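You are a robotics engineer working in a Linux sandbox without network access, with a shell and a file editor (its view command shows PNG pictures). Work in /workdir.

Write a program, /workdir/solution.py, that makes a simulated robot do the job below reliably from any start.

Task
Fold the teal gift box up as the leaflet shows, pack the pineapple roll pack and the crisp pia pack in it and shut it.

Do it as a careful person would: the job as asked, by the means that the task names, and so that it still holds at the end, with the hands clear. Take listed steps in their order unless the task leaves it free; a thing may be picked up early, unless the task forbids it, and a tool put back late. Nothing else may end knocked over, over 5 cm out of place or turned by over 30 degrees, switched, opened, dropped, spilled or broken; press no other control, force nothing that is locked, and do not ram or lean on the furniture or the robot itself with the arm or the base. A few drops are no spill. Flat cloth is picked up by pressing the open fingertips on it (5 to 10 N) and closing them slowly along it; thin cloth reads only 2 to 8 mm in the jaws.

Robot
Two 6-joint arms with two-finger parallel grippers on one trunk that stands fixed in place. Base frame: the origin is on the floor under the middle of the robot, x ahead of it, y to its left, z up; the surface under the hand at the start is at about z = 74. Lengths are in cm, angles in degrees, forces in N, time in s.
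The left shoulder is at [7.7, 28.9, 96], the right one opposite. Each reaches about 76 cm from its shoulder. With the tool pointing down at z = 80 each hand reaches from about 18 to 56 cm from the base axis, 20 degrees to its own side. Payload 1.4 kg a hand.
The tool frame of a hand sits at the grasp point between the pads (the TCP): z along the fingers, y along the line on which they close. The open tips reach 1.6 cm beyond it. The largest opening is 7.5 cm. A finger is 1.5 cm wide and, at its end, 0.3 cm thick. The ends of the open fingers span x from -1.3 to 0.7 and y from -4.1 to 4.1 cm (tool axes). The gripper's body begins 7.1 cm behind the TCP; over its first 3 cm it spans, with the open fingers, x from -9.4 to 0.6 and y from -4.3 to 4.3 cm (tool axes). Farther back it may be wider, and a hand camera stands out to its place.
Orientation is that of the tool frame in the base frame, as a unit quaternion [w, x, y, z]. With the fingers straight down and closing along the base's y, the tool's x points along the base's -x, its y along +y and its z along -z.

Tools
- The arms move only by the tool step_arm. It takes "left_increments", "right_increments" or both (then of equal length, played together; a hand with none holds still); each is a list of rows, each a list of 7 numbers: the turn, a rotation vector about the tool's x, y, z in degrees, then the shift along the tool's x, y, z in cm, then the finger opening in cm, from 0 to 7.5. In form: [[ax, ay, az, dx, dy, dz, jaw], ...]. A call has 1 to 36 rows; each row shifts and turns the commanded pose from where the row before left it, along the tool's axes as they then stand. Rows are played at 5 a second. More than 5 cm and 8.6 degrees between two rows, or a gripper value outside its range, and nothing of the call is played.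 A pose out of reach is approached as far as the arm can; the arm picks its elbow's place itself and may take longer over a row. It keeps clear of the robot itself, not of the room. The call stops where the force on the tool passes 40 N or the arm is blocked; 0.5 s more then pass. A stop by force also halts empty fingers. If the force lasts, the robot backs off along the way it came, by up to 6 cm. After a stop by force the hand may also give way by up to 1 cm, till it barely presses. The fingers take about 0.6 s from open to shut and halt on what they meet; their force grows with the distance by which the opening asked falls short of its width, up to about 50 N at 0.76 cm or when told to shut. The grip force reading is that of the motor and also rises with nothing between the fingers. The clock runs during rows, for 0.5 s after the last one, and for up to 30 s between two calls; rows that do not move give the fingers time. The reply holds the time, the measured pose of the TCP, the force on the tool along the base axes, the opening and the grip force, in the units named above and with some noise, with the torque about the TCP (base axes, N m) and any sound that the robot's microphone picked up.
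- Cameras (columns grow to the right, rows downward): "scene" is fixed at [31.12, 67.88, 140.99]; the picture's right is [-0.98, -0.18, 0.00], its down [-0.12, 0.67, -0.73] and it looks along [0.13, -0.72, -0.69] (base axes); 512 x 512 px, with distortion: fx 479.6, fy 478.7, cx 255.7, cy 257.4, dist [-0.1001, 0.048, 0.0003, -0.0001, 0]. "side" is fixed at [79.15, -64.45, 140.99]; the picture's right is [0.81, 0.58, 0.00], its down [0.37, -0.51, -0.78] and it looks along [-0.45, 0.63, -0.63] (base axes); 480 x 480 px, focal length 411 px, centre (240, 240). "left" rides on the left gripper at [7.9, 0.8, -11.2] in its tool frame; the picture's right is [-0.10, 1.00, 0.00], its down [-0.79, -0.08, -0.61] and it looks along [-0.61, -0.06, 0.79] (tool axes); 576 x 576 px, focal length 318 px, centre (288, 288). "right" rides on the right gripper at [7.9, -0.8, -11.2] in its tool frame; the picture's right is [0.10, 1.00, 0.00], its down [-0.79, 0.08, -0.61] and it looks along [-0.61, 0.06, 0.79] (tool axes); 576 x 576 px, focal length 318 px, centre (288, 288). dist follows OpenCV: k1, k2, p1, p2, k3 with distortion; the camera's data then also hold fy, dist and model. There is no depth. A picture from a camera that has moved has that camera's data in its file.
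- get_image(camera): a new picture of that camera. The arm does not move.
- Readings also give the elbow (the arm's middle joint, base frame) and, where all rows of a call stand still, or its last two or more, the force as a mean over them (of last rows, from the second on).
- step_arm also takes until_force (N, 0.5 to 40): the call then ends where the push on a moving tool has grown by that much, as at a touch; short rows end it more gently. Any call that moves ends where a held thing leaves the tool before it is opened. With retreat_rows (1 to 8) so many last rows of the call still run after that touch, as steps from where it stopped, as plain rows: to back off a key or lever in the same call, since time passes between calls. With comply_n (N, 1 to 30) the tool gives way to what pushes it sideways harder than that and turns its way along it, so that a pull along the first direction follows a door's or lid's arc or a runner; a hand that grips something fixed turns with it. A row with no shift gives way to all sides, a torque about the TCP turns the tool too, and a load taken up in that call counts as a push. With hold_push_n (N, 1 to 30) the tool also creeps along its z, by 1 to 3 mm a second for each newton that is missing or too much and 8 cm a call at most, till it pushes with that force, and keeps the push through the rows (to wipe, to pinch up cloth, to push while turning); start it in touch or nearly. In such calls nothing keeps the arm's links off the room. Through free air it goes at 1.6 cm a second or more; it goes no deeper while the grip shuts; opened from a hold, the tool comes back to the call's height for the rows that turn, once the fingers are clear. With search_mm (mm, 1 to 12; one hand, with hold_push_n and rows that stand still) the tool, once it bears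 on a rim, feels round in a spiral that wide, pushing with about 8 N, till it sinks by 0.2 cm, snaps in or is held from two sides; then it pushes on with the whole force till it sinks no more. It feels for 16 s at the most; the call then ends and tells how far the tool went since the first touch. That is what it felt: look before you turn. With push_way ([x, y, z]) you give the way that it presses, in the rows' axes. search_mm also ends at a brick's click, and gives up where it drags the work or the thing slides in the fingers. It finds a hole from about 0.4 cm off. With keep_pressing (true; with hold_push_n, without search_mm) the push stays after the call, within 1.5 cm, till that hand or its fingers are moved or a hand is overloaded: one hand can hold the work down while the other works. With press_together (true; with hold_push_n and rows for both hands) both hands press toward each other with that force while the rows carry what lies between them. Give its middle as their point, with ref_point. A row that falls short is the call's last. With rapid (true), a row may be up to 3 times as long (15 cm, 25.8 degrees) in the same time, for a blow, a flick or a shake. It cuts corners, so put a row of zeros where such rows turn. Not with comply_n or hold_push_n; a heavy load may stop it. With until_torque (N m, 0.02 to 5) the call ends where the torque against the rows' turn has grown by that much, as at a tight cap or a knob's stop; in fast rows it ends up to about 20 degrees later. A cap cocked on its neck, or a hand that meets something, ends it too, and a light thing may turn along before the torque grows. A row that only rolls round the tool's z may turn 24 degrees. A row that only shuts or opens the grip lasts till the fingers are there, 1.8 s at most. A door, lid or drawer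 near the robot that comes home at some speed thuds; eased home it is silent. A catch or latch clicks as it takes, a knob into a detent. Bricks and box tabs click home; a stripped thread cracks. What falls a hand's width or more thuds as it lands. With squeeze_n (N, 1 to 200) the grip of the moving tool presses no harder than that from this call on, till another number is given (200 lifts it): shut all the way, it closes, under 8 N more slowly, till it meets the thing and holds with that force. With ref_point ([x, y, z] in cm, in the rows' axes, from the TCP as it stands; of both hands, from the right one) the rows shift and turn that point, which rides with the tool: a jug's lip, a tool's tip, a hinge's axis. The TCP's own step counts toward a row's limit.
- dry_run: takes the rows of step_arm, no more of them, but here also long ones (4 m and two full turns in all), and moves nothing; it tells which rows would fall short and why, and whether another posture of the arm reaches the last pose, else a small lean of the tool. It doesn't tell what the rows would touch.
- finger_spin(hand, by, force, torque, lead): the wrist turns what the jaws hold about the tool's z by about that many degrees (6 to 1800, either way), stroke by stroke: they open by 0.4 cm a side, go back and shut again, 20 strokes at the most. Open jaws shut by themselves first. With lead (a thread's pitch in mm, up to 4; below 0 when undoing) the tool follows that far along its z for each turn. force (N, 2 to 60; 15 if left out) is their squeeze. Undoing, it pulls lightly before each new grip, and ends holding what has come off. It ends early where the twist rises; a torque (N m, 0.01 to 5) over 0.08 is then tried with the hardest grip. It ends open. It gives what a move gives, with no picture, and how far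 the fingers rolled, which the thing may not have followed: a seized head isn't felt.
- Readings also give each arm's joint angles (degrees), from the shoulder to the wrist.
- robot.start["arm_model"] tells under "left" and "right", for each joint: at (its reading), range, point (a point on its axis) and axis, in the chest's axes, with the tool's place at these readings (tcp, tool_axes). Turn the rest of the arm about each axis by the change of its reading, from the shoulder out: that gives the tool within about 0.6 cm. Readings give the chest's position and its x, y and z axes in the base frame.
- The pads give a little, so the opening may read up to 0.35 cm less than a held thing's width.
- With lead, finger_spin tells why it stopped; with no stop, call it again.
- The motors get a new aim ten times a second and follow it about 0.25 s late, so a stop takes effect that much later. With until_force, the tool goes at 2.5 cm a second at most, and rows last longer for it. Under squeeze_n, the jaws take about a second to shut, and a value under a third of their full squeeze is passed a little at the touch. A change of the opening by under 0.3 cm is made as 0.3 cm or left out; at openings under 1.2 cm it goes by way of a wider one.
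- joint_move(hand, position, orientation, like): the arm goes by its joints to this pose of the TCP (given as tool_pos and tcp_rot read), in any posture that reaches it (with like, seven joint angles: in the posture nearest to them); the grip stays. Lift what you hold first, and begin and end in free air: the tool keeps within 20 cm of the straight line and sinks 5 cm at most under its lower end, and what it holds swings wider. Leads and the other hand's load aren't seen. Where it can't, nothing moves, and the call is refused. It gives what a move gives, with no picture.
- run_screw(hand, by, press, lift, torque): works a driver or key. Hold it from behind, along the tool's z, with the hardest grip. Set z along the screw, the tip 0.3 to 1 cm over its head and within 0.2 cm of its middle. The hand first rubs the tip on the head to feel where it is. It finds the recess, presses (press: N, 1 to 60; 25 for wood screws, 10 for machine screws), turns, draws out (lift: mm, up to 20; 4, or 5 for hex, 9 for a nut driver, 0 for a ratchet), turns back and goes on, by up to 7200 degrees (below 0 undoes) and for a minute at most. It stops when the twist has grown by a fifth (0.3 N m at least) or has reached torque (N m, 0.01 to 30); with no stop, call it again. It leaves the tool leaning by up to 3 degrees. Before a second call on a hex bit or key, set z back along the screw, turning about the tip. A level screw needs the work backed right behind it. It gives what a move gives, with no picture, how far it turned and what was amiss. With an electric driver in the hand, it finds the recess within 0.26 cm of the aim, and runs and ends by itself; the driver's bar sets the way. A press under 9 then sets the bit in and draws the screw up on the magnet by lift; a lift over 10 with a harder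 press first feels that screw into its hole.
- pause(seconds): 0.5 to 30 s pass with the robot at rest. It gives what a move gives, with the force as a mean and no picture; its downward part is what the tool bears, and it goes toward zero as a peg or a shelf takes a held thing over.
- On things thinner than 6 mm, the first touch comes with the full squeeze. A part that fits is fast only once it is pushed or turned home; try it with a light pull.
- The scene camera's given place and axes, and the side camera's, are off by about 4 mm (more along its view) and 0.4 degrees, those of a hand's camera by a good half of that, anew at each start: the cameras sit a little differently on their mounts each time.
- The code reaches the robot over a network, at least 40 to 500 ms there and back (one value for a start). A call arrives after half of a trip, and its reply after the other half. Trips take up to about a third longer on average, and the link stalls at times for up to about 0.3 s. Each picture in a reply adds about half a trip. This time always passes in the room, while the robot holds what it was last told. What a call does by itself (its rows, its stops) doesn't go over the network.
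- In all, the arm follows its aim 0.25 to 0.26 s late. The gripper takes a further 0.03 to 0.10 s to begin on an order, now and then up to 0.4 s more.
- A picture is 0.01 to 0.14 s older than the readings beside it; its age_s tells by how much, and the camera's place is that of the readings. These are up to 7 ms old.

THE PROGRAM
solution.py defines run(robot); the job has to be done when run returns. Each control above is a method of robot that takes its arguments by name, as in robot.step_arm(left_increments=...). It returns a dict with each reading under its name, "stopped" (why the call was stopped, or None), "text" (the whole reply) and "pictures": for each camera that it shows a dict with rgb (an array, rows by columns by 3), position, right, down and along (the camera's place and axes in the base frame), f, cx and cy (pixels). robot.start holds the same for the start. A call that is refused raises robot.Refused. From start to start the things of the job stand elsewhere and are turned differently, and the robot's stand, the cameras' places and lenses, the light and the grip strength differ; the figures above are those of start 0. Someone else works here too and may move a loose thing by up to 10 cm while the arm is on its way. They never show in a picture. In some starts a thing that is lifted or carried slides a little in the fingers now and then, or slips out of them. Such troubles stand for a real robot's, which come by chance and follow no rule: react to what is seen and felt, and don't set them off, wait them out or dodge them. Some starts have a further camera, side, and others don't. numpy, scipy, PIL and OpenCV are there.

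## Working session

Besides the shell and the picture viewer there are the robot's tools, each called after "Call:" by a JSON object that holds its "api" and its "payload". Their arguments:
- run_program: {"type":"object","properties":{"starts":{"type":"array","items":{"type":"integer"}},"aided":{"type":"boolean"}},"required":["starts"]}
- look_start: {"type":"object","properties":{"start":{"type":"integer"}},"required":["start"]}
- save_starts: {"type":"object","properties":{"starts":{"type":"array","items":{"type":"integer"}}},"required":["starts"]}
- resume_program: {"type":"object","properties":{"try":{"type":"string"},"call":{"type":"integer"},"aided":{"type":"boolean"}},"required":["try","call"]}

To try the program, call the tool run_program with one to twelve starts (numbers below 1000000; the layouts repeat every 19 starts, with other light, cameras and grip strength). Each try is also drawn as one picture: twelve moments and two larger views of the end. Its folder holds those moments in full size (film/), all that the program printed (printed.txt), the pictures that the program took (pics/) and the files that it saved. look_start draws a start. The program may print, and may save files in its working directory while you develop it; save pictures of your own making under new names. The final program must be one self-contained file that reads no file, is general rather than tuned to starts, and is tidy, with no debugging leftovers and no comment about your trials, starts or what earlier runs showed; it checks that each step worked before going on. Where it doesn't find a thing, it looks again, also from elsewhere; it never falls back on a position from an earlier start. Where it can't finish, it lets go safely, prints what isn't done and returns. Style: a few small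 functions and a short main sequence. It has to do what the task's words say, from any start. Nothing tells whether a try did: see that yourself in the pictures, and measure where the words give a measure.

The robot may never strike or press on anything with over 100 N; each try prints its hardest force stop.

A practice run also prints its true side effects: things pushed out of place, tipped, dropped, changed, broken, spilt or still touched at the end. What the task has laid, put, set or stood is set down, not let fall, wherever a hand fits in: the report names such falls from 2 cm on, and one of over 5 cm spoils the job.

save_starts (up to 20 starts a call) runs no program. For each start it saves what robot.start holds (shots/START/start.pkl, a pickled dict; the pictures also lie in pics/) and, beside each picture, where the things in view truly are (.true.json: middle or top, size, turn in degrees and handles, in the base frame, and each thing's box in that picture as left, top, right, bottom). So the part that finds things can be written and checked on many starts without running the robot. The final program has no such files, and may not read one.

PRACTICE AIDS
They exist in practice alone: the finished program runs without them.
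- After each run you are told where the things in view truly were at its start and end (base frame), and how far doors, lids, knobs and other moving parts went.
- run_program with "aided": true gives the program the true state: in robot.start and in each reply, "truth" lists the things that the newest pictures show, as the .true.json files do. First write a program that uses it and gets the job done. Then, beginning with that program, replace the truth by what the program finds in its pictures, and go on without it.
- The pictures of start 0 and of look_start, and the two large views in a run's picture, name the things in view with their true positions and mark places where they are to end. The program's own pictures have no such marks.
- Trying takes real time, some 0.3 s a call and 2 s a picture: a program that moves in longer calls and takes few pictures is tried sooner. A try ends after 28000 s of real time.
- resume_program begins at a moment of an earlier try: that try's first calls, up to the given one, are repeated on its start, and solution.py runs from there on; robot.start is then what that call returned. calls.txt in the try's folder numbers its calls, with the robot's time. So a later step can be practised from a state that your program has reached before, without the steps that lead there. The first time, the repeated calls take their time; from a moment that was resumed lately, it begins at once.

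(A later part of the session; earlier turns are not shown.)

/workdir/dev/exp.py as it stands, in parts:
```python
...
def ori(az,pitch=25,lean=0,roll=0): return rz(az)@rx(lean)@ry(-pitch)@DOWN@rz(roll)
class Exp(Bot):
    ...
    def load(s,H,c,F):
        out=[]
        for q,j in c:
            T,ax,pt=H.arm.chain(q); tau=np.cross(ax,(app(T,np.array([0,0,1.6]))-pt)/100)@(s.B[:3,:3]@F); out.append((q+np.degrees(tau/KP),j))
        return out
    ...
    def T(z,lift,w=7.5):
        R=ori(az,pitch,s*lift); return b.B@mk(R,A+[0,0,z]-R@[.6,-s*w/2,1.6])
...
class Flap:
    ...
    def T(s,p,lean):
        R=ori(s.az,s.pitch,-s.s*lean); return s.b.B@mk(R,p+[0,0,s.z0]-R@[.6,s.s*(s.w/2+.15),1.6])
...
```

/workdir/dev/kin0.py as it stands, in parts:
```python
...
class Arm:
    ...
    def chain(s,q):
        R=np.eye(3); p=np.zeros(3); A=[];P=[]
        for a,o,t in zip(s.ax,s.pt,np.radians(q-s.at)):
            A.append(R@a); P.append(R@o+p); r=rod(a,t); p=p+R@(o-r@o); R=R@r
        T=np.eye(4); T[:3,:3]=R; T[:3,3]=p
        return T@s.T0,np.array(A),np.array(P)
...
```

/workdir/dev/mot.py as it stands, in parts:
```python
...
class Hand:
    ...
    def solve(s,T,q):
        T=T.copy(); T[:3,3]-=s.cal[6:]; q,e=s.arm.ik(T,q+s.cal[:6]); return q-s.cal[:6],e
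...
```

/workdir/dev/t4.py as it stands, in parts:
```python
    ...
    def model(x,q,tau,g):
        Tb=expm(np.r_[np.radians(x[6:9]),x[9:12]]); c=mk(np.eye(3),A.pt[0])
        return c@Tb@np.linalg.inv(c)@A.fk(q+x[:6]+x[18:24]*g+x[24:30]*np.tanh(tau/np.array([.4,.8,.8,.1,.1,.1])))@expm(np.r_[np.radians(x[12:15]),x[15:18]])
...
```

View /tmp/a.png

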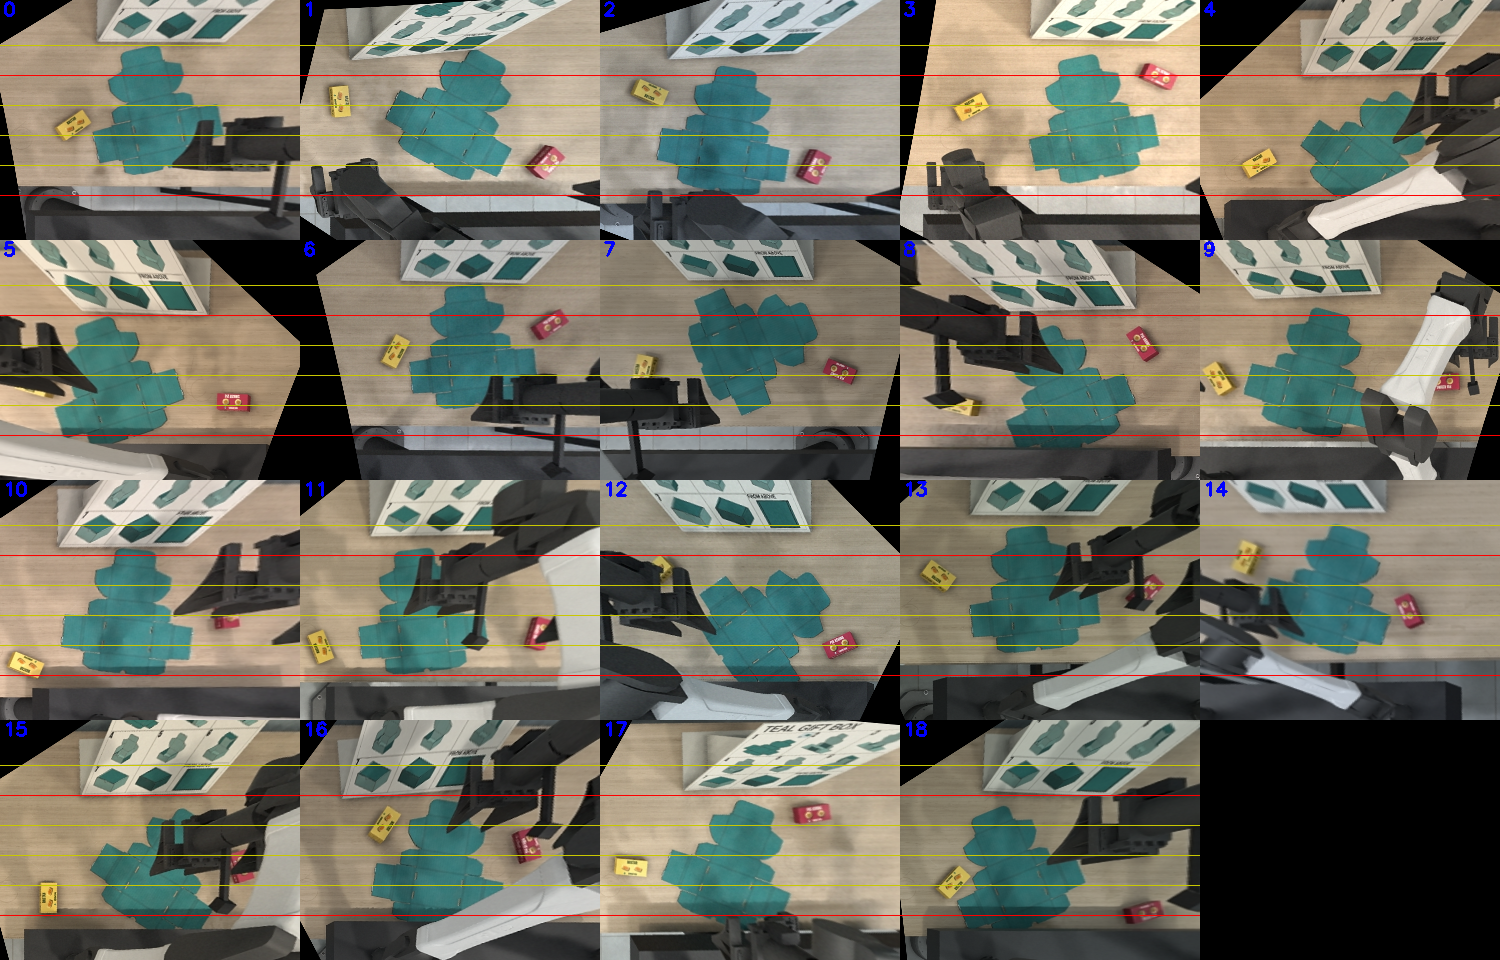

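```bash
cd /workdir; cat > /tmp/scan.py <<'E'
import sys; sys.path.insert(0,'/workdir/dev')
from exp import *
st=pickle.load(open('shots/0/start.pkl','rb'))
print({k:np.round(v,1).tolist() for k,v in st['arm_model']['left'].items() if k in('at','point','axis','tcp')})
class A2(Arm):
    def ik(s,T,q=None):
        q=np.array(s.at if q is None else q,float); lo=s.rng[:,0].copy(); hi=s.rng[:,1].copy(); lo[2]=22
        for i in range(25):
            F,A,P=s.chain(q); e=np.r_[T[:3,3]-F[:3,3],15*cv2.Rodrigues(T[:3,:3]@F[:3,:3].T)[0].ravel()]
            if np.linalg.norm(e)<.05: break
            Jm=np.r_[np.cross(A,F[:3,3]-P).T,15*A.T]
            d=np.degrees(np.linalg.solve(Jm.T@Jm+.3*np.eye(6),Jm.T@e)); d*=min(1,35/np.abs(d).max())
            q=np.clip(q+d,lo,hi)
        return q,(-np.linalg.norm(e)*5 if np.linalg.norm(e)>.2 else min((q-lo).min(),(hi-q).min()))
AR={h:A2(st,h) for h in('left','right')}
def flap(o,d,L,lean):
    o=np.array([*o,0.]);d=np.array([*d,0.]); a0=np.degrees(np.arctan2(d[1],d[0]))
    def f(sg,p):
        az=a0+90*sg; s=np.sign((rz(az)@[0,1,0])@d)
        return [(o+d*(L+1),ori(az,p,-s*lean)),(o-d*3.5+[0,0,2],ori(az,p,-s*lean*.5))]
    def g(sg,p):
        az=a0+90*sg; s=np.sign((rz(az)@[0,1,0])@d)
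        return [(o+d*(L-3),ori(az,p,0)),(o+d*(L-3.5)+[0,0,2],ori(az,p,s*32))]
    return f,g
OPS={'tuck':flap((23.4,0),(1,0),5.35,35),'LW':flap((18.7,7.2),(0,1),5.15,35),'RW':flap((18.7,-7.2),(0,-1),5.15,35),'F':flap((-5.85,3.5),(-1,0),6,35),'LI':flap((0,15.1),(0,1),5.75,35),'RI':flap((0,-15.1),(0,-1),5.75,35)}
def best(B,f,h):
    o=[]
    for sg in(1,-1):
        for p in(10,25,40):
            m=min(AR[h].ik(B@mk(R,P-R@[0,0,1.4]))[1] for P,R in f(sg,p)); o.append((round(m),sg,p))
    return max(o)
for x,y,yaw in[(29,0,0),(33,0,0),(40,0,0),(30,8,-30),(33,8,-30),(39,4,-30),(32,8,-45),(35,8,-45),(35,8,-60),(38,10,-60)]:
    B=mk(rz(yaw),[x,y,74]); print((x,y,yaw),end=' ')
    for n,h in(('tuck','right'),('LW','left'),('RW','right'),('F','left'),('LI','left'),('RI','right')):
        print(n,'%d,%d,%d'%best(B,OPS[n][0],h),'/ %d,%d,%d'%best(B,OPS[n][1],h),end=' | ')
    print()
E
python3 /tmp/scan.py
```

```text
{'at': [32.3, 17.9, 0.0, 90.9, 72.6, 89.5, 31.6], 'point': [[6.0, 30.0, -4.1], [7.7, 28.9, 0.0], [7.7, 28.9, 0.0], [14.5, 24.6, 25.1], [35.8, 11.2, 22.9], [39.0, 9.2, 15.4], [35.5, 11.3, 12.0]], 'axis': [[0.0, 0.0, -1.0], [0.5, 0.8, 0.0], [0.0, 0.0, 0.0], [0.5, 0.8, 0.0], [0.5, 0.8, 0.0], [0.8, -0.5, -0.0], [0.0, -0.0, 1.0]], 'tcp': [30.8, 11.4, -1.0]}
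(29, 0, 0) tuck -189,1,40 / 28,1,40 | LW 59,-1,25 / 41,-1,40 | RW 59,1,25 / 41,1,40 | F 37,1,10 / 38,1,10 | LI 30,-1,10 / 37,-1,10 | RI 30,1,10 / 37,1,10 | 
(33, 0, 0) tuck -205,1,40 / -40,1,40 | LW 61,-1,25 / 42,-1,40 | RW 61,1,25 / 42,1,40 | F 36,1,10 / 39,1,25 | LI 40,-1,10 / 42,-1,10 | RI 40,1,10 / 42,1,10 | 
(40, 0, 0) tuck -236,1,40 / -162,1,40 | LW 62,-1,40 / 32,-1,40 | RW 62,1,40 / 32,1,40 | F 38,1,10 / 39,1,40 | LI 53,-1,10 / 47,-1,25 | RI 53,1,10 / 47,1,25 | 
(30, 8, -30) tuck -24,1,40 / 62,1,40 | LW 48,-1,40 / 58,-1,40 | RW 37,1,10 / 17,1,40 | F -11,1,40 / 26,1,25 | LI 41,-1,25 / 51,-1,10 | RI 1,-1,25 / 19,1,10 | 
(33, 8, -30) tuck -123,1,25 / 61,1,40 | LW 48,-1,40 / 59,-1,40 | RW 45,1,10 / 14,1,40 | F -5,-1,25 / 22,1,10 | LI 46,-1,25 / 57,-1,10 | RI 5,1,40 / 17,1,25 | 
(39, 4, -30) tuck -144,1,40 / 39,1,40 | LW 33,-1,40 / 48,-1,40 | RW 55,1,10 / 18,1,40 | F 10,-1,25 / 8,1,10 | LI 46,-1,25 / 59,-1,25 | RI 9,1,10 / 25,1,40 | 
(32, 8, -45) tuck 40,1,40 / 64,1,25 | LW 43,-1,40 / 67,-1,40 | RW 22,1,10 / 6,1,40 | F -17,-1,10 / 24,-1,25 | LI 37,-1,40 / 58,-1,10 | RI 3,-1,10 / 22,-1,40 | 
(35, 8, -45) tuck 39,1,40 / 60,1,40 | LW 29,-1,40 / 63,-1,40 | RW 29,1,10 / 2,1,40 | F 3,-1,10 / 22,-1,40 | LI 37,-1,40 / 54,-1,10 | RI 5,-1,40 / 16,-1,40 | 
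(35, 8, -60) tuck 47,1,25 / 57,1,25 | LW -18,-1,40 / 57,-1,40 | RW 15,1,25 / 3,1,10 | F 17,-1,10 / 33,-1,40 | LI 11,-1,40 / 53,-1,25 | RI 20,-1,10 / 37,-1,40 | 
(38, 10, -60) tuck 47,1,25 / 59,1,40 | LW -126,-1,40 / 50,-1,40 | RW 21,1,10 / -32,1,10 | F 25,-1,10 / 34,-1,40 | LI -42,-1,40 / 59,-1,25 | RI 25,-1,10 / 29,-1,40 | 
```

```bash
cd /workdir
cat > dev/core.py <<'E'
import cv2
import numpy as np

TABLE = 74.0
JOINTS = [0, 1, 3, 4, 5, 6]
STICTION = np.array([.42, .95, .88, .9, .7, .75])
SAG = np.array([0, -.15, -.17, 0, 0, 0])
STIFFNESS = np.array([75, 75, 75, 11, 10, 10.])
DOWN = np.diag([-1., 1, -1])
TIP = np.array([.6, 0, 1.3])
OPEN = 7.5
EX, EY, EZ = np.eye(3)


class Trouble(Exception):
    """A step cannot be carried on."""


def turn(axis, degrees):
    return cv2.Rodrigues(np.radians(degrees) * np.asarray(axis, float))[0]


def turn_vector(rotation):
    return np.degrees(Rotation.from_matrix(rotation).as_rotvec())


def frame(rotation=np.eye(3), origin=(0, 0, 0)):
    pose = np.eye(4)
    pose[:3, :3], pose[:3, 3] = rotation, origin
    return pose


def apply(pose, points):
    return np.asarray(points, float) @ pose[:3, :3].T + pose[:3, 3]


def gap(a, b):
    """Distance and angle between two poses."""
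    cosine = (np.trace(a[:3, :3].T @ b[:3, :3]) - 1) / 2
    return np.linalg.norm(a[:3, 3] - b[:3, 3]), np.degrees(np.arccos(np.clip(cosine, -1, 1)))


def blend(a, b, share):
    twist = turn_vector(a[:3, :3].T @ b[:3, :3])
    return frame(a[:3, :3] @ turn(twist, share), a[:3, 3] + share * (b[:3, 3] - a[:3, 3]))


def attitude(heading, pitch=25, lean=0):
    """Fingers down, tilted to point along the heading by pitch and to its left by lean."""
    return turn(EZ, heading) @ turn(EX, lean) @ turn(EY, -pitch) @ DOWN


def hand_at(point, rotation, aside=0.):
    """The tool pose that puts the fingertip, or a point aside of it, at a point."""
    return frame(rotation, np.asarray(point, float) - rotation @ (TIP + aside * EY))


from scipy.spatial.transform import Rotation


class Arm:
    """Kinematics of one arm, its calibration and what it was last told."""

    def __init__(self, start, side, model):
        chest = np.array(start['chest position'])
        self.side = side
        self.zero = np.array(model['at'])[JOINTS]
        self.low, self.high = np.array(model['range'], float)[JOINTS].T
        self.low[2] = 22
        self.pivots = np.array(model['point'])[JOINTS] + chest
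        axes = np.array(model['axis'])[JOINTS]
        self.axes = axes / np.linalg.norm(axes, axis=1)[:, None]
        self.home = frame(Rotation.from_matrix(np.array(model['tool_axes']).T).as_matrix(), model['tcp'] + chest)
        self.error = np.zeros(9)
        self.jaw = OPEN
        self.read(start)
        self.rebase()

    def chain(self, joints):
        link, axes, pivots = np.eye(4), [], []
        for axis, pivot, angle in zip(self.axes, self.pivots, joints - self.zero):
            axes.append(link[:3, :3] @ axis)
            pivots.append(apply(link, pivot))
            rotation = turn(axis, angle)
            link = link @ frame(rotation, pivot - rotation @ pivot)
        return link @ self.home, np.array(axes), np.array(pivots)

    def invert(self, pose, joints):
        for _ in range(40):
            now, axes, pivots = self.chain(joints)
            miss = np.r_[pose[:3, 3] - now[:3, 3], 15 * np.radians(turn_vector(pose[:3, :3] @ now[:3, :3].T))]
            if np.linalg.norm(miss) < .01:
                break
            slope = np.r_[np.cross(axes, now[:3, 3] - pivots).T, 15 * axes.T]
            change = np.degrees(np.linalg.solve(slope.T @ slope + .3 * np.eye(6), slope.T @ miss))
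            joints = np.clip(joints + change * min(1, 25 / np.abs(change).max()), self.low, self.high)
        return joints, np.linalg.norm(miss)

    def true_pose(self, joints=None, error=None):
        error = self.error if error is None else error
        return frame(origin=error[6:9]) @ self.chain((self.joints if joints is None else joints) + error[:6])[0]

    def solve(self, pose, near):
        joints, miss = self.invert(frame(origin=-self.error[6:9]) @ pose, near + self.error[:6])
        if miss > .3:
            raise Trouble(f'the {self.side} hand cannot reach {np.round(pose[:3, 3])}')
        return joints - self.error[:6]

    def read(self, reply):
        w, x, y, z = reply[self.side + '_tcp_rot']
        self.reading = frame(Rotation.from_quat([x, y, z, w]).as_matrix(), reply[self.side + '_tool_pos'])
        self.joints = self.invert(self.reading, np.array(reply[self.side + '_joint angles'])[JOINTS])[0]
        self.width = reply[self.side + '_width']
        self.force = np.array(reply[self.side + '_contact_force'])

    def rebase(self):
        """Carry on from where the arm stands."""
        self.sent, self.aim, self.goal = self.reading, self.joints, self.true_pose()
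        self.drag, self.trim, self.push = np.zeros(6), np.zeros(6), np.zeros(3)

    def order(self):
        """The pose to command so that the soft joints come to their aim against friction and load."""
        pose, axes, pivots = self.chain(self.aim)
        torque = np.cross(axes, (apply(pose, TIP) - pivots) / 100) @ self.push
        return self.chain(self.aim + self.drag + self.trim + SAG + np.degrees(torque / STIFFNESS))[0]

    def rows(self):
        """Rows from the last commanded pose to the present order."""
        start, end = self.sent, self.order()
        distance, angle = gap(start, end)
        count = int(max(distance / 4.8, angle / 8.3)) + 1
        twist, shift = turn_vector(start[:3, :3].T @ end[:3, :3]) / count, (end[:3, 3] - start[:3, 3]) / count
        self.sent = end
        return [[*twist.tolist(), *(shift @ start[:3, :3] @ turn(twist, i)).tolist(), float(self.jaw)]
                for i in range(count)]

    def tip(self, aside=0.):
        return apply(self.true_pose(), TIP + aside * EY)


class Hand(Arm):
    """An arm that moves."""

    def __init__(self, robot, side, model=None):
        super().__init__(robot.start, side, model or robot.start['arm_model'][side])
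        self.robot, self.heard = robot, ''
        self.sign = 1 if side == 'left' else -1

    def play(self, rows, **options):
        for first in range(0, len(rows), 36):
            reply = self.robot.step_arm(**{self.side + '_increments': rows[first:first + 36]}, **options)
            self.read(reply)
            self.heard += reply['text']
            if reply['stopped'] or 'short' in reply['text']:
                self.rebase()
                raise Trouble(f"the {self.side} arm was held up: {reply['stopped'] or reply['text']}")

    def move(self, *poses, jaw=None, push=(0, 0, 0), step=3., swing=7., rest=1, **options):
        """Go through the poses; push is the force to exert, one for all poses or one for each."""
        pushes = np.broadcast_to(np.asarray(push, float), (len(poses), 3))
        plan, aim, goal, force = [], self.aim, self.goal, self.push
        for pose, wanted in zip(poses, pushes):
            distance, angle = gap(goal, pose)
            count = int(max(distance / step, angle / swing, np.linalg.norm(wanted - force) / 9)) + 1
            for share in np.arange(1, count + 1) / count:
                aim = self.solve(blend(goal, pose, share), aim)
                plan.append((aim, force + share * (wanted - force)))
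            goal, force = pose, wanted
        self.goal, self.jaw, rows = goal, self.jaw if jaw is None else jaw, []
        for aim, self.push in plan:
            self.drag = np.clip(self.drag + 10 * (aim - self.aim), -STICTION, STICTION)
            self.aim, self.trim = aim, self.trim * .7
            rows += self.rows()
        self.play(rows + rest * self.rows(), **options)

    def settle(self, within=.15, tries=3, limit=2.):
        """Correct what friction and load have left of the way to the goal."""
        for _ in range(tries):
            if np.linalg.norm(self.tip() - apply(self.goal, TIP)) < within:
                break
            miss = self.aim - self.joints
            off = np.abs(miss) > [.08, .1, .1, .2, .2, .3]
            onward = miss * self.drag > .5 * np.abs(miss) * STICTION
            self.trim = np.clip(self.trim + off * miss * np.where(onward, 1, .4), -limit * 20 / STIFFNESS ** .6, limit * 20 / STIFFNESS ** .6)
            self.drag = np.where(off, np.sign(miss) * STICTION, self.drag)
            self.play(self.rows() + self.rows())

    def grip(self, jaw, squeeze=200, rest=4):
        self.jaw = jaw
        self.play(rest * self.rows()[:1], squeeze_n=squeeze)
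E
cat > dev/h.py <<'E'
import sys,glob,copy,pickle,os; sys.path.insert(0,'/workdir/dev')
from core import *
np.set_printoptions(precision=2,suppress=True,linewidth=200)
CAL0={'left':[-0.95,-0.21,1.9,-7.2,-2.07,-0.49,-2.21,-0.16,0.4],'right':[-0.45,-0.13,0.87,1.48,-0.58,2.97,0.82,-0.31,-0.23]}
SHORT={'front wall':'F','back wall':'B','left front ear':'LFe','right front ear':'RFe','left back ear':'LBe','right back ear':'RBe','left outer wall':'LO','left wall top':'LT','left inner wall':'LI','right outer wall':'RO','right wall top':'RT','right inner wall':'RI','lid':'lid','left lid wing':'LW','right lid wing':'RW','tuck flap':'tk'}
KEYS=('sent','aim','goal','drag','trim','push','jaw','error')
class Spy:
    def __init__(s,robot,dev): s._r=robot; s._d=dev; s.start=robot.start; s.Refused=robot.Refused
    def __getattr__(s,n):
        f=getattr(s._r,n)
        def g(**k):
            r=f(**k); s._d.after(n,k,r); return r
        return g
class Dev:
    def __init__(s,robot,start=0,parent=None):
        s.robot=Spy(robot,s); m=pickle.load(open(f'/workdir/shots/{start}/start.pkl','rb'))['arm_model']
        s.L,s.R=(Hand(s.robot,h,m[h]) for h in('left','right')); s.hands=[s.L,s.R]; s.states={}; s.n=0; s.npic=0; s.truth=robot.start.get('truth'); s.ang={}
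        s.out=open('log.txt','a'); s.clock=robot.start['clock']; s.box=None
        for H in s.hands: H.error=np.array(CAL0[H.side]); H.rebase()
        if parent:
            st=pickle.load(open(glob.glob(f'/workdir/runs/{parent}*/state.pkl')[0],'rb')); k=min(st,key=lambda k:abs(k-s.clock)); print('resume',k,s.clock)
            for H in s.hands: H.__dict__.update(copy.deepcopy(st[k][H.side]))
            s.box=st[k]['box']; s.n=st[k]['n']; s.states={a:v for a,v in st.items() if a<=k}
        else: s.upd()
    def after(s,n,k,r):
        s.n+=1
        if r.get('truth') is not None: s.truth=r['truth']
        if n=='step_arm':
            s.clock=r['clock']; s.states[s.clock]={H.side:copy.deepcopy({k:getattr(H,k) for k in KEYS}) for H in s.hands}; s.states[s.clock].update(box=s.box,n=s.n)
            pickle.dump(s.states,open('state.pkl','wb'))
            snd=[l for l in r['text'].split('\n') if 'sound' in l or 'click' in l or 'heard' in l]
            if snd: print(s.n,snd)
            print(s.n,r['clock'],[(h,r[h+'_contact_force'],r[h+'_width']) for h in('left','right') if h+'_increments' in k],file=s.out,flush=True)
    def upd(s):
        for t in s.truth or []:
            if t['name']=='teal gift box': s.box=frame(turn(EZ,t['yaw']+90),[*t['centre'][:2],74])
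    def look(s,cam): return s.robot.get_image(camera=cam)['pictures'][cam]
    def see(s,tag='',cam='side',snap=False):
        p=s.look(cam); s.upd(); s.state(tag)
        if snap: s.keep(p,cam)
    def state(s,tag=''):
        a={}; bx=None
        for t in s.truth or []:
            n=t['name'][14:]
            if n in SHORT: a[SHORT[n]]=t['now']
            if t['name']=='teal gift box': bx=(t['centre'],t['yaw']+90,t['tilt'])
        s.ang=a; print(f"#{s.n} {tag} {bx} "+' '.join(f'{k}={a[k]:.0f}' for k in SHORT.values() if k in a and abs(a[k])>1.5))
    def keep(s,p,c):
        s.npic+=1; pickle.dump((p,s.box,{H.side:(H.true_pose(),H.reading,H.jaw) for H in s.hands},s.truth),open(f'snap{s.npic:02d}_{c}.pkl','wb'))
    def snap(s,*cams):
        for c in cams or ('scene','side'): s.keep(s.look(c),c)
    def where(s,H,aside=0): return apply(np.linalg.inv(s.box),H.tip(aside))
    def err(s,H): return H.tip()-apply(H.goal,TIP)
E
cat > solution.py <<'E'
import sys; sys.path.insert(0,'/workdir/dev')
from h import *
def run(robot):
    b=Dev(robot); L,R=b.hands
    R.move(frame(DOWN,[28,-30,95])); b.see('start')
    goal=frame(np.eye(3),[31,0,74])
    for i in range(2):
        g=hand_at([1,2,.3],attitude(-20,20))
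        L.move(b.box@frame(origin=[0,0,6])@g,b.box@frame(origin=[0,0,1.2])@g); L.move(b.box@g,push=[0,0,-12],step=.5); b.state('pressed'); print(b.err(L),L.force)
        d=(goal@g)[:3,3]-(b.box@g)[:3,3]; d/=np.linalg.norm(d)
        L.move(*[blend(b.box,goal,s)@g for s in np.linspace(.1,1,10)],push=[0,0,-12]+5*d,step=1,swing=3); b.state('dragged'); print(b.err(L),L.force,gap(L.true_pose(),L.goal))
        L.move(L.true_pose()); L.move(frame(origin=[0,0,6])@L.true_pose()); b.see('lifted')
E
```

```text
(no output)
```

Call:
{"api": "run_program", "payload": {"starts": [0], "aided": true}}

```text
start 0: the program ran to its end; ended at 20 s after 14 calls; force stops 0; side effects: none; picture: runs/024_start0/film.png
truly, at the start (base frame, cm): teal gift box middle [40.6, -2.6, 74.1], turned -77.0 degrees; pineapple roll pack middle [43.1, 26.3, 74.9], turned -55.0 degrees; teal gift box inside top [41.0, -2.5, 74.3], turned -77.0 degrees; crisp pia pack middle [38.5, -33.0, 74.9], turned 35.0 degrees; teal gift box right front ear middle [34.4, -14.9, 74.1], turned to -0.0 degrees (shut 90.0, open 0.0); teal gift box left front ear middle [29.7, 5.8, 74.1], turned to -0.0 degrees (shut 90.0, open 0.0); teal gift box left wall top middle [37.3, 11.8, 74.1], turned to 0.0 degrees (shut 90.0, open 0.0); teal gift box right outer wall middle [43.1, -13.7, 74.1], turned to -0.0 degrees (shut 90.0, open 0.0); teal gift box left outer wall middle [38.1, 8.5, 74.1], turned to -0.0 degrees (shut 90.0, open 0.0); teal gift box left inner wall middle [36.6, 15.0, 74.1], turned to 0.0 degrees (shut 90.0, open 0.0); teal gift box right wall top middle [43.9, -17.0, 74.1], turned to 0.0 degrees (shut 90.0, open 0.0); teal gift box right inner wall middle [44.6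, -20.3, 74.1], turned to 0.0 degrees (shut 90.0, open 0.0); teal gift box front wall middle [31.9, -4.6, 74.1], turned to 0.0 degrees (shut 90.0, open 0.0); teal gift box right back ear middle [51.6, -11.0, 74.1], turned to 0.0 degrees (shut 90.0, open 0.0); teal gift box left back ear middle [46.9, 9.7, 74.1], turned to 0.0 degrees (shut 90.0, open 0.0); teal gift box back wall middle [49.4, -0.6, 74.1], turned to -0.0 degrees (shut 90.0, open 0.0)
truly, at the end (base frame, cm): teal gift box middle [33.5, -1.1, 74.2], turned -78.0 degrees; pineapple roll pack middle [43.1, 26.3, 74.9], turned -55.0 degrees; teal gift box inside top [33.9, -1.0, 74.3], turned -78.0 degrees; crisp pia pack middle [38.5, -33.0, 74.9], turned 35.0 degrees; teal gift box left outer wall middle [31.2, 10.1, 74.2], turned to 0.0 degrees (shut 90.0, open 0.0); teal gift box front wall middle [24.8, -2.9, 74.2], turned to 0.0 degrees (shut 90.0, open 0.0); teal gift box back wall middle [42.3, 0.7, 74.1], turned to -0.0 degrees (shut 90.0, open 0.0); teal gift box left front ear middle [22.8, 7.5, 74.2], turned to 0.0 degrees (shut 90.0, open 0.0); teal gift box left back ear middle [40.0, 11.1, 74.2], turned to 0.0 degrees (shut 90.0, open 0.0); teal gift box left wall top middle [30.5, 13.4, 74.2], turned to -0.0 degrees (shut 90.0, open 0.0); teal gift box right outer wall middle [35.8, -12.3, 74.2], turned to 0.0 degrees (shut 90.0, open 0.0); teal gift box left inner wall middle [29.9, 16.6, 74.2], turned to -0.0 degrees (shut 90.0, open 0.0); teal gift box right front ear middle [27.0, -13.3, 74.2], turned to 0.0 degrees (shut 90.0, open 0.0); teal gift box right back ear middle [44.3, -9.7, 74.2], turned to 0.0 degrees (shut 90.0, open 0.0); teal gift box right wall top middle [36.5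, -15.6, 74.2], turned to 0.0 degrees (shut 90.0, open 0.0); teal gift box lid middle [50.9, 2.5, 74.1], turned to 0.0 degrees (shut 90.0, open 0.0)
truly, parts that move: teal gift box right front ear turns from 90 (shut) to 0 (open) degrees: -0 at the start, -0 to -0 on the way, 0 at the end; teal gift box left front ear turns from 90 (shut) to 0 (open) degrees: -0 at the start, -0 to -0 on the way, 0 at the end; teal gift box left wall top turns from 90 (shut) to 0 (open) degrees: 0 at the start, 0 to 0 on the way, -0 at the end; teal gift box right outer wall turns from 90 (shut) to 0 (open) degrees: -0 at the start, -0 to -0 on the way, 0 at the end; teal gift box left outer wall turns from 90 (shut) to 0 (open) degrees: -0 at the start, -0 to -0 on the way, 0 at the end; teal gift box left inner wall turns from 90 (shut) to 0 (open) degrees: 0 at the start, 0 to 0 on the way, -0 at the end; teal gift box right wall top turns from 90 (shut) to 0 (open) degrees: 0 at the start, 0 to 0 on the way, 0 at the end; teal gift box right inner wall turns from 90 (shut) to 0 (open) degrees: 0 at the start, 0 to 0 on the way, 0 at the end
#2 start ([40.6, -2.6, 74.1], 13.0, 0) 
#4 pressed ([40.6, -2.6, 74.1], 13.0, 0) 
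[-0.63  0.39 -0.18] [-1.9  2.8 14.2]
#5 dragged ([34.6, -1.4, 74.1], 14.0, 0) 
[ 0.34 -0.1  -0.1 ] [ 4.2 -2.6 11.3] (np.float64(0.3352761387956278), np.float64(1.6450002410548286))
#8 lifted ([34.5, -1.4, 74.1], 14.0, 0) 
#10 pressed ([34.5, -1.4, 74.1], 14.0, 0) 
[-0.43  0.53 -0.14] [-1.   1.6 17.9]
#11 dragged ([33.6, -1.1, 74.1], 12.0, 0) 
[ 0.3   0.03 -0.12] [ 5.7 -2.7 10.9] (np.float64(0.2976363777352187), np.float64(1.2763456774206907))
#14 lifted ([33.5, -1.1, 74.2], 12.0, 0)
```

```bash
cd /workdir
python3 - <<'E'
s=open('/workdir/dev/core.py').read()
a=s.index('    def play(self, rows'); b=s.index('    def settle(')
s=s[:a]+'''    def plan(self, *poses, jaw=None, push=(0, 0, 0), step=3., swing=7., rest=1):
        """Rows through the poses; push is the force to exert, one for all poses or one for each."""
        pushes = np.broadcast_to(np.asarray(push, float), (len(poses), 3))
        way, aim, goal, force = [], self.aim, self.goal, self.push
        for pose, wanted in zip(poses, pushes):
            distance, angle = gap(goal, pose)
            count = int(max(distance / step, angle / swing, np.linalg.norm(wanted - force) / 9)) + 1
            for share in np.arange(1, count + 1) / count:
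                aim = self.solve(blend(goal, pose, share), aim)
                way.append((aim, force + share * (wanted - force)))
            goal, force = pose, wanted
        self.goal, self.jaw, rows = goal, self.jaw if jaw is None else jaw, []
        for aim, self.push in way:
            self.drag = np.clip(self.drag + 10 * (aim - self.aim), -STICTION, STICTION)
            self.aim, self.trim = aim, self.trim * .7
            rows += self.rows()
        return rows + rest * self.rows()

    def move(self, *poses, **how):
        options = {name: how.pop(name) for name in ('squeeze_n',) if name in how}
        play({self: self.plan(*poses, **how)}, **options)

'''+s[b:]
s=s.replace("self.play(self.rows() + self.rows())","play({self: 2 * self.rows()[-1:] if False else self.rows() + self.rows()})").replace("2 * self.rows()[-1:] if False else ","")
s=s.replace("self.play(rest * self.rows()[:1], squeeze_n=squeeze)","play({self: self.rows() + (rest - 1) * self.rows()}, squeeze_n=squeeze)")
s+='''

def play(plans, **options):
    """Play the rows of one hand or of both together."""
    length = max(map(len, plans.values()))
    plans = {hand: rows + (length - len(rows)) * [[0.] * 6 + [float(hand.jaw)]] for hand, rows in plans.items()}
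    robot = next(iter(plans)).robot
    for first in range(0, length, 36):
        reply = robot.step_arm(**{hand.side + '_increments': rows[first:first + 36] for hand, rows in plans.items()},
                               **options)
        held_up = reply['stopped'] or 'short' in reply['text']
        for hand in plans:
            hand.read(reply)
            hand.heard += reply['text']
            if held_up:
                hand.rebase()
        if held_up:
            raise Trouble(f"an arm was held up: {reply['stopped'] or reply['text']}")
'''
s=s.replace("from scipy.spatial.transform import Rotation\n\n\n","").replace("import numpy as np\n","import numpy as np\nfrom scipy.spatial.transform import Rotation\n",1)
open('/workdir/dev/core.py','w').write(s)
E
cat > dev/steps.py <<'E'
from core import *
UP=lambda h: frame(origin=(0,0,h))
def rest_pose(H): return frame(attitude(-H.sign*20,10),(30,H.sign*30,TABLE+21))
def withdraw(H):
    H.move(UP(max(TABLE+16-H.goal[2,3],0))@H.goal, rest_pose(H), step=4)
def shift_blank(b,goal):
    def peg(H,box,y,z): return hand_at(apply(box,(12.3+.4*(y-9),H.sign*y,z)),attitude(-H.sign*90,30,H.sign*40))
    play({H:H.plan(peg(H,b.box,11,7),peg(H,b.box,11,1.2),jaw=0) for H in b.hands})
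    play({H:H.plan(peg(H,b.box,11,.1),step=.5,push=-3*EZ) for H in b.hands})
    print([b.err(H) for H in b.hands])
    d,a=gap(b.box,goal); n=int(max(d/1.,a/3))+2
    play({H:H.plan(peg(H,b.box,8.7,.1),*[peg(H,blend(b.box,goal,s),8.7,.1) for s in np.arange(1,n+1)/n],push=-3*EZ) for H in b.hands})
    print([b.err(H) for H in b.hands])
    for H in b.hands: H.settle(.3,2)
    print([b.err(H) for H in b.hands])
    play({H:H.plan(peg(H,goal,10.5,.3),peg(H,goal,10.5,7)) for H in b.hands})
def pry(b,H,edge,out,heading,pitch=15,top=30):
    out=np.array([*out,0.]); s=np.sign(turn(EZ,heading)@EY@out); foot=np.array([*edge,.3])+out*(.7-OPEN)
    def at(z,lift,width=OPEN): return b.box@hand_at(foot+z*EZ,attitude(heading,pitch,s*lift),-s*width/2)
    H.move(at(6,-1.5),at(1.2,-1.5),jaw=OPEN,squeeze_n=200); H.settle()
    H.move(at(.1,-1.5),at(0,-1.5),push=[-3*EZ,-25*EZ],step=.5); e=b.err(H)
    H.move(at(0,1.5,6.8),push=-25*EZ,jaw=0,swing=.5,squeeze_n=4); w=H.width
    H.move(at(0,top,6.7),push=-25*EZ,swing=3,squeeze_n=5); b.state('pry err %s w %.2f %.2f'%(e,w,H.width))
    H.move(at(.2,top,6.6),at(2,top),at(8,top/2),jaw=OPEN,squeeze_n=200)
def hold(b,H,point,rotation,force=20,jaw=OPEN):
    at=lambda z:b.box@hand_at((*point,z),rotation)
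    H.move(at(7),at(1.3),jaw=jaw); H.move(at(.4),at(.2),push=[-3*EZ,-force*EZ],step=.5)
def release(H,up=7): H.move(UP(.3)@H.goal,UP(up)@H.goal)
def crease(length,angle): return .022*length*min(angle,.37*angle+8.2)
def sweep(b,H,hinge,out,width,length,rotation,end,r=None,pre=11):
    """hinge on the table"""
    r=r or width-1.2; out=np.array([*out,0.]); o=np.array([*hinge,.15]); Rb=b.box[:3,:3]
    def along(a): return np.cos(np.radians(a))*out+np.sin(np.radians(a))*EZ
    def at(a,r): return b.box@hand_at(o+r*along(a)-.55*along(a+90),rotation)
    low=lambda r,z:b.box@hand_at(o+r*out+(z-.15)*EZ,rotation)
    H.move(low(width+1.2,7),low(width+1.2,1.2),jaw=0); H.move(low(width+1,.3),step=.5); H.settle()
    H.move(low(r,.3),step=.5); b.state('under %s'%b.err(H))
    A=np.linspace(15,end,15)
    H.move(*[at(a,r) for a in A],push=[Rb@along(a+90)*crease(length,a)/r for a in A]); b.state('swept %s'%b.err(H))
    H.settle(); b.state('settled %s'%b.err(H))
    return at
E
cat > solution.py <<'E'
import sys; sys.path.insert(0,'/workdir/dev')
from h import *; from steps import *
def run(robot):
    b=Dev(robot); L,R=b.hands
    play({H:H.plan(rest_pose(H)) for H in b.hands}); b.see('start')
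    shift_blank(b,frame(np.eye(3),[31,0,74])); b.see('shifted')
    withdraw(R); pry(b,L,(18.7,12.35),(0,1),0); withdraw(L); b.see('pried')
    pry(b,R,(18.7,-12.35),(0,-1),0); b.see('pried')
    hold(b,R,(17,-3),attitude(80,42)); b.see('held')
    at=sweep(b,L,(18.7,7.2),(0,1),5.15,10.7,attitude(0,25,-45),165); b.snap('side','scene')
    L.move(at(130,4),at(100,4),at(80,4.5),UP(5)@at(80,5)); b.see('done')
E
```

```text
(no output)
```

Call:
{"api": "run_program", "payload": {"starts": [0], "aided": true}}

```text
start 0: the program crashed; ended at 27 s after 13 calls; force stops 0; side effects: gift mailer lid is still touched; gift mailer left dust is still touched; picture: runs/025_start0/film.png
truly, at the start (base frame, cm): teal gift box middle [40.6, -2.6, 74.1], turned -77.0 degrees; pineapple roll pack middle [43.1, 26.3, 74.9], turned -55.0 degrees; teal gift box inside top [41.0, -2.5, 74.3], turned -77.0 degrees; crisp pia pack middle [38.5, -33.0, 74.9], turned 35.0 degrees; teal gift box right front ear middle [34.4, -14.9, 74.1], turned to -0.0 degrees (shut 90.0, open 0.0); teal gift box left front ear middle [29.7, 5.8, 74.1], turned to -0.0 degrees (shut 90.0, open 0.0); teal gift box left wall top middle [37.3, 11.8, 74.1], turned to 0.0 degrees (shut 90.0, open 0.0); teal gift box right outer wall middle [43.1, -13.7, 74.1], turned to -0.0 degrees (shut 90.0, open 0.0); teal gift box left outer wall middle [38.1, 8.5, 74.1], turned to -0.0 degrees (shut 90.0, open 0.0); teal gift box left inner wall middle [36.6, 15.0, 74.1], turned to 0.0 degrees (shut 90.0, open 0.0); teal gift box right wall top middle [43.9, -17.0, 74.1], turned to 0.0 degrees (shut 90.0, open 0.0); teal gift box right inner wall middle [44.6, -20.3, 74.1], turned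 to 0.0 degrees (shut 90.0, open 0.0); teal gift box front wall middle [31.9, -4.6, 74.1], turned to 0.0 degrees (shut 90.0, open 0.0); teal gift box right back ear middle [51.6, -11.0, 74.1], turned to 0.0 degrees (shut 90.0, open 0.0); teal gift box left back ear middle [46.9, 9.7, 74.1], turned to 0.0 degrees (shut 90.0, open 0.0); teal gift box back wall middle [49.4, -0.6, 74.1], turned to -0.0 degrees (shut 90.0, open 0.0)
truly, at the end (base frame, cm): teal gift box middle [31.8, 0.5, 74.2], turned -90.0 degrees; pineapple roll pack middle [43.1, 26.3, 74.9], turned -55.0 degrees; teal gift box inside top [32.2, 0.5, 74.3], turned -90.0 degrees; crisp pia pack middle [38.5, -33.0, 74.9], turned 35.0 degrees; teal gift box left lid wing middle [49.6, 10.0, 74.2], turned to 0.4 degrees (shut 90.0, open 0.0); teal gift box lid middle [49.6, 0.6, 74.1], turned to 0.0 degrees (shut 90.0, open 0.0); teal gift box left back ear middle [40.6, 11.1, 74.2], turned to 0.0 degrees (shut 90.0, open 0.0); teal gift box tuck flap middle [58.0, 0.6, 74.2], turned to 0.1 degrees (shut 90.0, open 0.0); teal gift box back wall middle [40.8, 0.5, 74.2], turned to -0.0 degrees (shut 90.0, open 0.0); teal gift box right lid wing middle [49.7, -8.9, 74.2], turned to 0.0 degrees (shut 90.0, open 0.0); teal gift box left outer wall middle [31.7, 11.9, 74.2], turned to 0.0 degrees (shut 90.0, open 0.0); teal gift box left wall top middle [31.7, 15.3, 74.2], turned to 0.0 degrees (shut 90.0, open 0.0); teal gift box left inner wall middle [31.7, 18.6, 74.2], turned to 0.0 degrees (shut 90.0, open 0.0); teal gift box right back ear middle [40.7, -10.1, 74.2], turned to 0.0 degrees (shut 90.0, open 0.0); teal gift box right inner wall middle [31.9, -17.6, 74.2], turned to 0.0 degrees (shut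 90.0, open 0.0); teal gift box right wall top middle [31.9, -14.3, 74.2], turned to 0.0 degrees (shut 90.0, open 0.0)
truly, parts that move: teal gift box right front ear turns from 90 (shut) to 0 (open) degrees: -0 at the start, -0 to -0 on the way, -0 at the end; teal gift box left front ear turns from 90 (shut) to 0 (open) degrees: -0 at the start, -0 to -0 on the way, 0 at the end; teal gift box left wall top turns from 90 (shut) to 0 (open) degrees: 0 at the start, 0 to 0 on the way, 0 at the end; teal gift box right outer wall turns from 90 (shut) to 0 (open) degrees: -0 at the start, -0 to -0 on the way, 0 at the end; teal gift box left outer wall turns from 90 (shut) to 0 (open) degrees: -0 at the start, -0 to -0 on the way, 0 at the end; teal gift box left inner wall turns from 90 (shut) to 0 (open) degrees: 0 at the start, 0 to 0 on the way, 0 at the end; teal gift box right wall top turns from 90 (shut) to 0 (open) degrees: 0 at the start, 0 to 0 on the way, 0 at the end; teal gift box right inner wall turns from 90 (shut) to 0 (open) degrees: 0 at the start, 0 to 0 on the way, 0 at the end
#2 start ([40.6, -2.6, 74.1], 13.0, 0) 
[array([-0.52, -0.03, -0.21]), array([-0.59, -0.21, -0.13])]
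[array([0.24, 0.31, 0.06]), array([ 0.39, -0.24,  0.17])]
[array([0.08, 0.28, 0.04]), array([ 0.1 , -0.21,  0.17])]
#9 shifted ([31.8, 0.4, 74.2], 0.0, 0) 
Traceback (most recent call last):
  File "solution.py", line 7, in run
    withdraw(R); pry(b,L,(18.7,12.35),(0,1),0); withdraw(L); b.see('pried')
                 ~~~^^^^^^^^^^^^^^^^^^^^^^^^^^
  File "/workdir/dev/steps.py", line 23, in pry
    H.move(at(0,top,6.7),push=-25*EZ,swing=3,squeeze_n=5); b.state('pry err %s w %.2f %.2f'%(e,w,H.width))
    ~~~~~~^^^^^^^^^^^^^^^^^^^^^^^^^^^^^^^^^^^^^^^^^^^^^^^
  File "/workdir/dev/core.py", line 167, in move
    play({self: self.plan(*poses, **how)}, **options)
                ~~~~~~~~~^^^^^^^^^^^^^^^
  File "/workdir/dev/core.py", line 155, in plan
    aim = self.solve(blend(goal, pose, share), aim)
  File "/workdir/dev/core.py", line 104, in solve
    raise Trouble(f'the {self.side} hand cannot reach {np.round(pose[:3, 3])}')
core.Trouble: the left hand cannot reach [51.  9. 77.]
```

```bash
cd /workdir; head -20 runs/025_start0/calls.txt | cut -c1-150
cat > solution.py <<'E'
import sys; sys.path.insert(0,'/workdir/dev')
from h import *; from steps import *
def run(robot):
    b=Dev(robot,parent='025'); L,R=b.hands; b.see()
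    withdraw(R); pry(b,L,(18.3,12.35),(0,1),0,30); withdraw(L); b.see('pried')
    pry(b,R,(18.3,-12.35),(0,-1),0,30); b.see('pried')
    hold(b,R,(17,-3),attitude(80,42)); b.see('held')
    at=sweep(b,L,(18.7,7.2),(0,1),5.15,10.7,attitude(0,25,-45),165); b.snap('side','scene')
    L.move(at(130,4),at(100,4),at(80,4.5),UP(5)@at(80,5)); b.see('done')
E
```

```text
1 2.2 s step_arm
2 2.2 s get_image
3 6.0 s step_arm
4 7.4 s step_arm
5 10.6 s step_arm
6 11.6 s step_arm
7 12.5 s step_arm
8 14.1 s step_arm
9 14.1 s get_image
10 18.1 s step_arm
11 22.5 s step_arm
12 24.5 s step_arm
13 26.9 s step_arm
```

Call:
{"api": "resume_program", "payload": {"try": "025_start0", "call": 8, "aided": true}}

```text
start 0: the program ran to its end; ended at 77 s after 38 calls; force stops 0; side effects: gift mailer lid is still touched; picture: runs/026_start0/film.png
truly, at the start (base frame, cm): teal gift box middle [40.6, -2.6, 74.1], turned -77.0 degrees; pineapple roll pack middle [43.1, 26.3, 74.9], turned -55.0 degrees; teal gift box inside top [41.0, -2.5, 74.3], turned -77.0 degrees; crisp pia pack middle [38.5, -33.0, 74.9], turned 35.0 degrees; teal gift box right front ear middle [34.4, -14.9, 74.1], turned to -0.0 degrees (shut 90.0, open 0.0); teal gift box left front ear middle [29.7, 5.8, 74.1], turned to -0.0 degrees (shut 90.0, open 0.0); teal gift box left wall top middle [37.3, 11.8, 74.1], turned to 0.0 degrees (shut 90.0, open 0.0); teal gift box right outer wall middle [43.1, -13.7, 74.1], turned to -0.0 degrees (shut 90.0, open 0.0); teal gift box left outer wall middle [38.1, 8.5, 74.1], turned to -0.0 degrees (shut 90.0, open 0.0); teal gift box left inner wall middle [36.6, 15.0, 74.1], turned to 0.0 degrees (shut 90.0, open 0.0); teal gift box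 right wall top middle [43.9, -17.0, 74.1], turned to 0.0 degrees (shut 90.0, open 0.0); teal gift box right inner wall middle [44.6, -20.3, 74.1], turned to 0.0 degrees (shut 90.0, open 0.0); teal gift box front wall middle [31.9, -4.6, 74.1], turned to 0.0 degrees (shut 90.0, open 0.0); teal gift box right back ear middle [51.6, -11.0, 74.1], turned to 0.0 degrees (shut 90.0, open 0.0); teal gift box left back ear middle [46.9, 9.7, 74.1], turned to 0.0 degrees (shut 90.0, open 0.0); teal gift box back wall middle [49.4, -0.6, 74.1], turned to -0.0 degrees (shut 90.0, open 0.0)
truly, at the end (base frame, cm): teal gift box middle [31.8, 0.3, 74.2], turned -90.0 degrees; pineapple roll pack middle [43.1, 26.3, 74.9], turned -55.0 degrees; teal gift box inside top [32.2, 0.3, 74.3], turned -90.0 degrees; crisp pia pack middle [38.5, -33.0, 74.9], turned 35.0 degrees; teal gift box lid middle [49.6, 0.4, 74.1], turned to 0.0 degrees (shut 90.0, open 0.0); teal gift box right lid wing middle [49.7, -9.0, 74.7], turned to 14.3 degrees (shut 90.0, open 0.0); teal gift box back wall middle [40.8, 0.3, 74.2], turned to -0.0 degrees (shut 90.0, open 0.0); teal gift box left lid wing middle [49.7, 7.4, 76.4], turned to 92.7 degrees (shut 90.0, open 0.0); teal gift box tuck flap middle [58.0, 0.4, 74.2], turned to 0.1 degrees (shut 90.0, open 0.0); teal gift box right back ear middle [40.7, -10.3, 74.2], turned to 0.1 degrees (shut 90.0, open 0.0); teal gift box left back ear middle [40.6, 10.9, 74.2], turned to 0.1 degrees (shut 90.0, open 0.0); teal gift box right outer wall middle [31.9, -11.1, 74.2], turned to 0.0 degrees (shut 90.0, open 0.0); teal gift box right wall top middle [31.9, -14.5, 74.2], turned to 0.0 degrees (shut 90.0, open 0.0); teal gift box right inner wall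 middle [31.9, -17.8, 74.2], turned to 0.0 degrees (shut 90.0, open 0.0); teal gift box left outer wall middle [31.8, 11.7, 74.2], turned to 0.0 degrees (shut 90.0, open 0.0); teal gift box left wall top middle [31.8, 15.1, 74.2], turned to 0.0 degrees (shut 90.0, open 0.0)
truly, parts that move: teal gift box right front ear turns from 90 (shut) to 0 (open) degrees: -0 at the start, -0 to -0 on the way, 0 at the end; teal gift box left front ear turns from 90 (shut) to 0 (open) degrees: -0 at the start, -0 to -0 on the way, 0 at the end; teal gift box left wall top turns from 90 (shut) to 0 (open) degrees: 0 at the start, 0 to 0 on the way, 0 at the end; teal gift box right outer wall turns from 90 (shut) to 0 (open) degrees: -0 at the start, -0 to -0 on the way, 0 at the end; teal gift box left outer wall turns from 90 (shut) to 0 (open) degrees: -0 at the start, -0 to -0 on the way, 0 at the end; teal gift box left inner wall turns from 90 (shut) to 0 (open) degrees: 0 at the start, 0 to 0 on the way, -0 at the end; teal gift box right wall top turns from 90 (shut) to 0 (open) degrees: 0 at the start, 0 to 0 on the way, 0 at the end; teal gift box right inner wall turns from 90 (shut) to 0 (open) degrees: 0 at the start, 0 to 0 on the way, 0 at the end
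resume 14.1 14.1
#9  ([31.8, 0.4, 74.2], 0.0, 0) 
#17 pry err [-1.31  0.58 -1.02] w 6.45 5.91 ([31.8, 0.4, 74.2], 0.0, 0) LW=37
#20 pried ([31.8, 0.4, 74.2], 0.0, 0) LW=13
#27 pry err [-1.55 -0.47 -1.41] w 6.64 5.91 ([31.8, 0.3, 74.2], 0.0, 0) LW=13 RW=38
#29 pried ([31.8, 0.3, 74.2], 0.0, 0) LW=13 RW=14
#32 held ([31.8, 0.3, 74.2], 0.0, 0) LW=13 RW=14
#38 under [ 0.34  0.77 -0.11] ([31.8, 0.3, 74.2], 0.0, 0) LW=14 RW=14
#39 swept [-0.68 -0.24 -0.67] ([31.8, 0.3, 74.2], 0.0, 0) LW=166 RW=14
#42 settled [-0.25  0.05 -0.44] ([31.8, 0.3, 74.2], 0.0, 0) LW=163 RW=14
#46 done ([31.8, 0.3, 74.2], 0.0, 0) LW=93 RW=14
```

```bash
cd /workdir; tail -3 runs/026_start0/calls.txt; cat >> dev/steps.py <<'E'
def lid_frame(wall,lid):
    """lid frame in box frame: origin at lid hinge, x along the lid"""
    return frame(turn(EY,-wall),(5.85,0,.15))@frame(turn(EY,-lid),(6.1,0,0))
def carry(b,H,end=143,lid=-90,wing=93):
    g=hand_at((5.5,7.2+2.5*np.cos(np.radians(wing)),1.2),attitude(0,10,wing-90))
    at=lambda w,l:b.box@lid_frame(w,l)@g
    def force(w,l):
        P=lambda w,l:apply(at(w,l),TIP); J=np.array([P(w+1,l)-P(w,l),P(w,l+1)-P(w,l)])*57.3
        return J.T@np.linalg.solve(J@J.T+4*np.eye(2),[crease(16,w),-crease(14.4,-l)])
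    H.move(UP(7)@at(0,0),jaw=4); H.move(at(0,0),step=1.5); H.settle(); H.grip(0); print('w',H.width)
    for s0,s1 in ((0,.3),(.3,.65),(.65,1)):
        S=np.linspace(s0,s1,7)[1:]
        H.move(*[at(end*s,lid*s) for s in S],push=[force(end*s,lid*s) for s in S]); b.state('carry %s %s'%(b.err(H),force(end*s1,lid*s1)))
    H.settle(); b.state('settled %s'%b.err(H))
    return at
E
cat > solution.py <<'E'
import sys; sys.path.insert(0,'/workdir/dev')
from h import *; from steps import *
def run(robot):
    b=Dev(robot,parent='026'); L,R=b.hands
    release(R); withdraw(R); b.see()
    hold(b,L,(17,2.5),attitude(-80,38)); b.see('held')
    at=sweep(b,R,(18.7,-7.2),(0,-1),5.15,10.7,attitude(0,25,45),165)
    R.move(at(130,4),at(100,4),at(80,4.5),UP(5)@at(80,5)); release(L,9); withdraw(L); b.see('done')
    hold(b,R,(-3,-4.5),attitude(80,42),jaw=3.5); b.see('held')
    at=carry(b,L); b.snap('side','scene'); b.state()
    L.move(*[at(143+(82-143)*s,-90+42*s) for s in np.linspace(0,1,7)[1:]]); b.state('back')
    L.grip(4); b.see('open',snap=True)
E
```

```text
44 75.2 s get_image
45 77.0 s step_arm
46 77.1 s get_image
```

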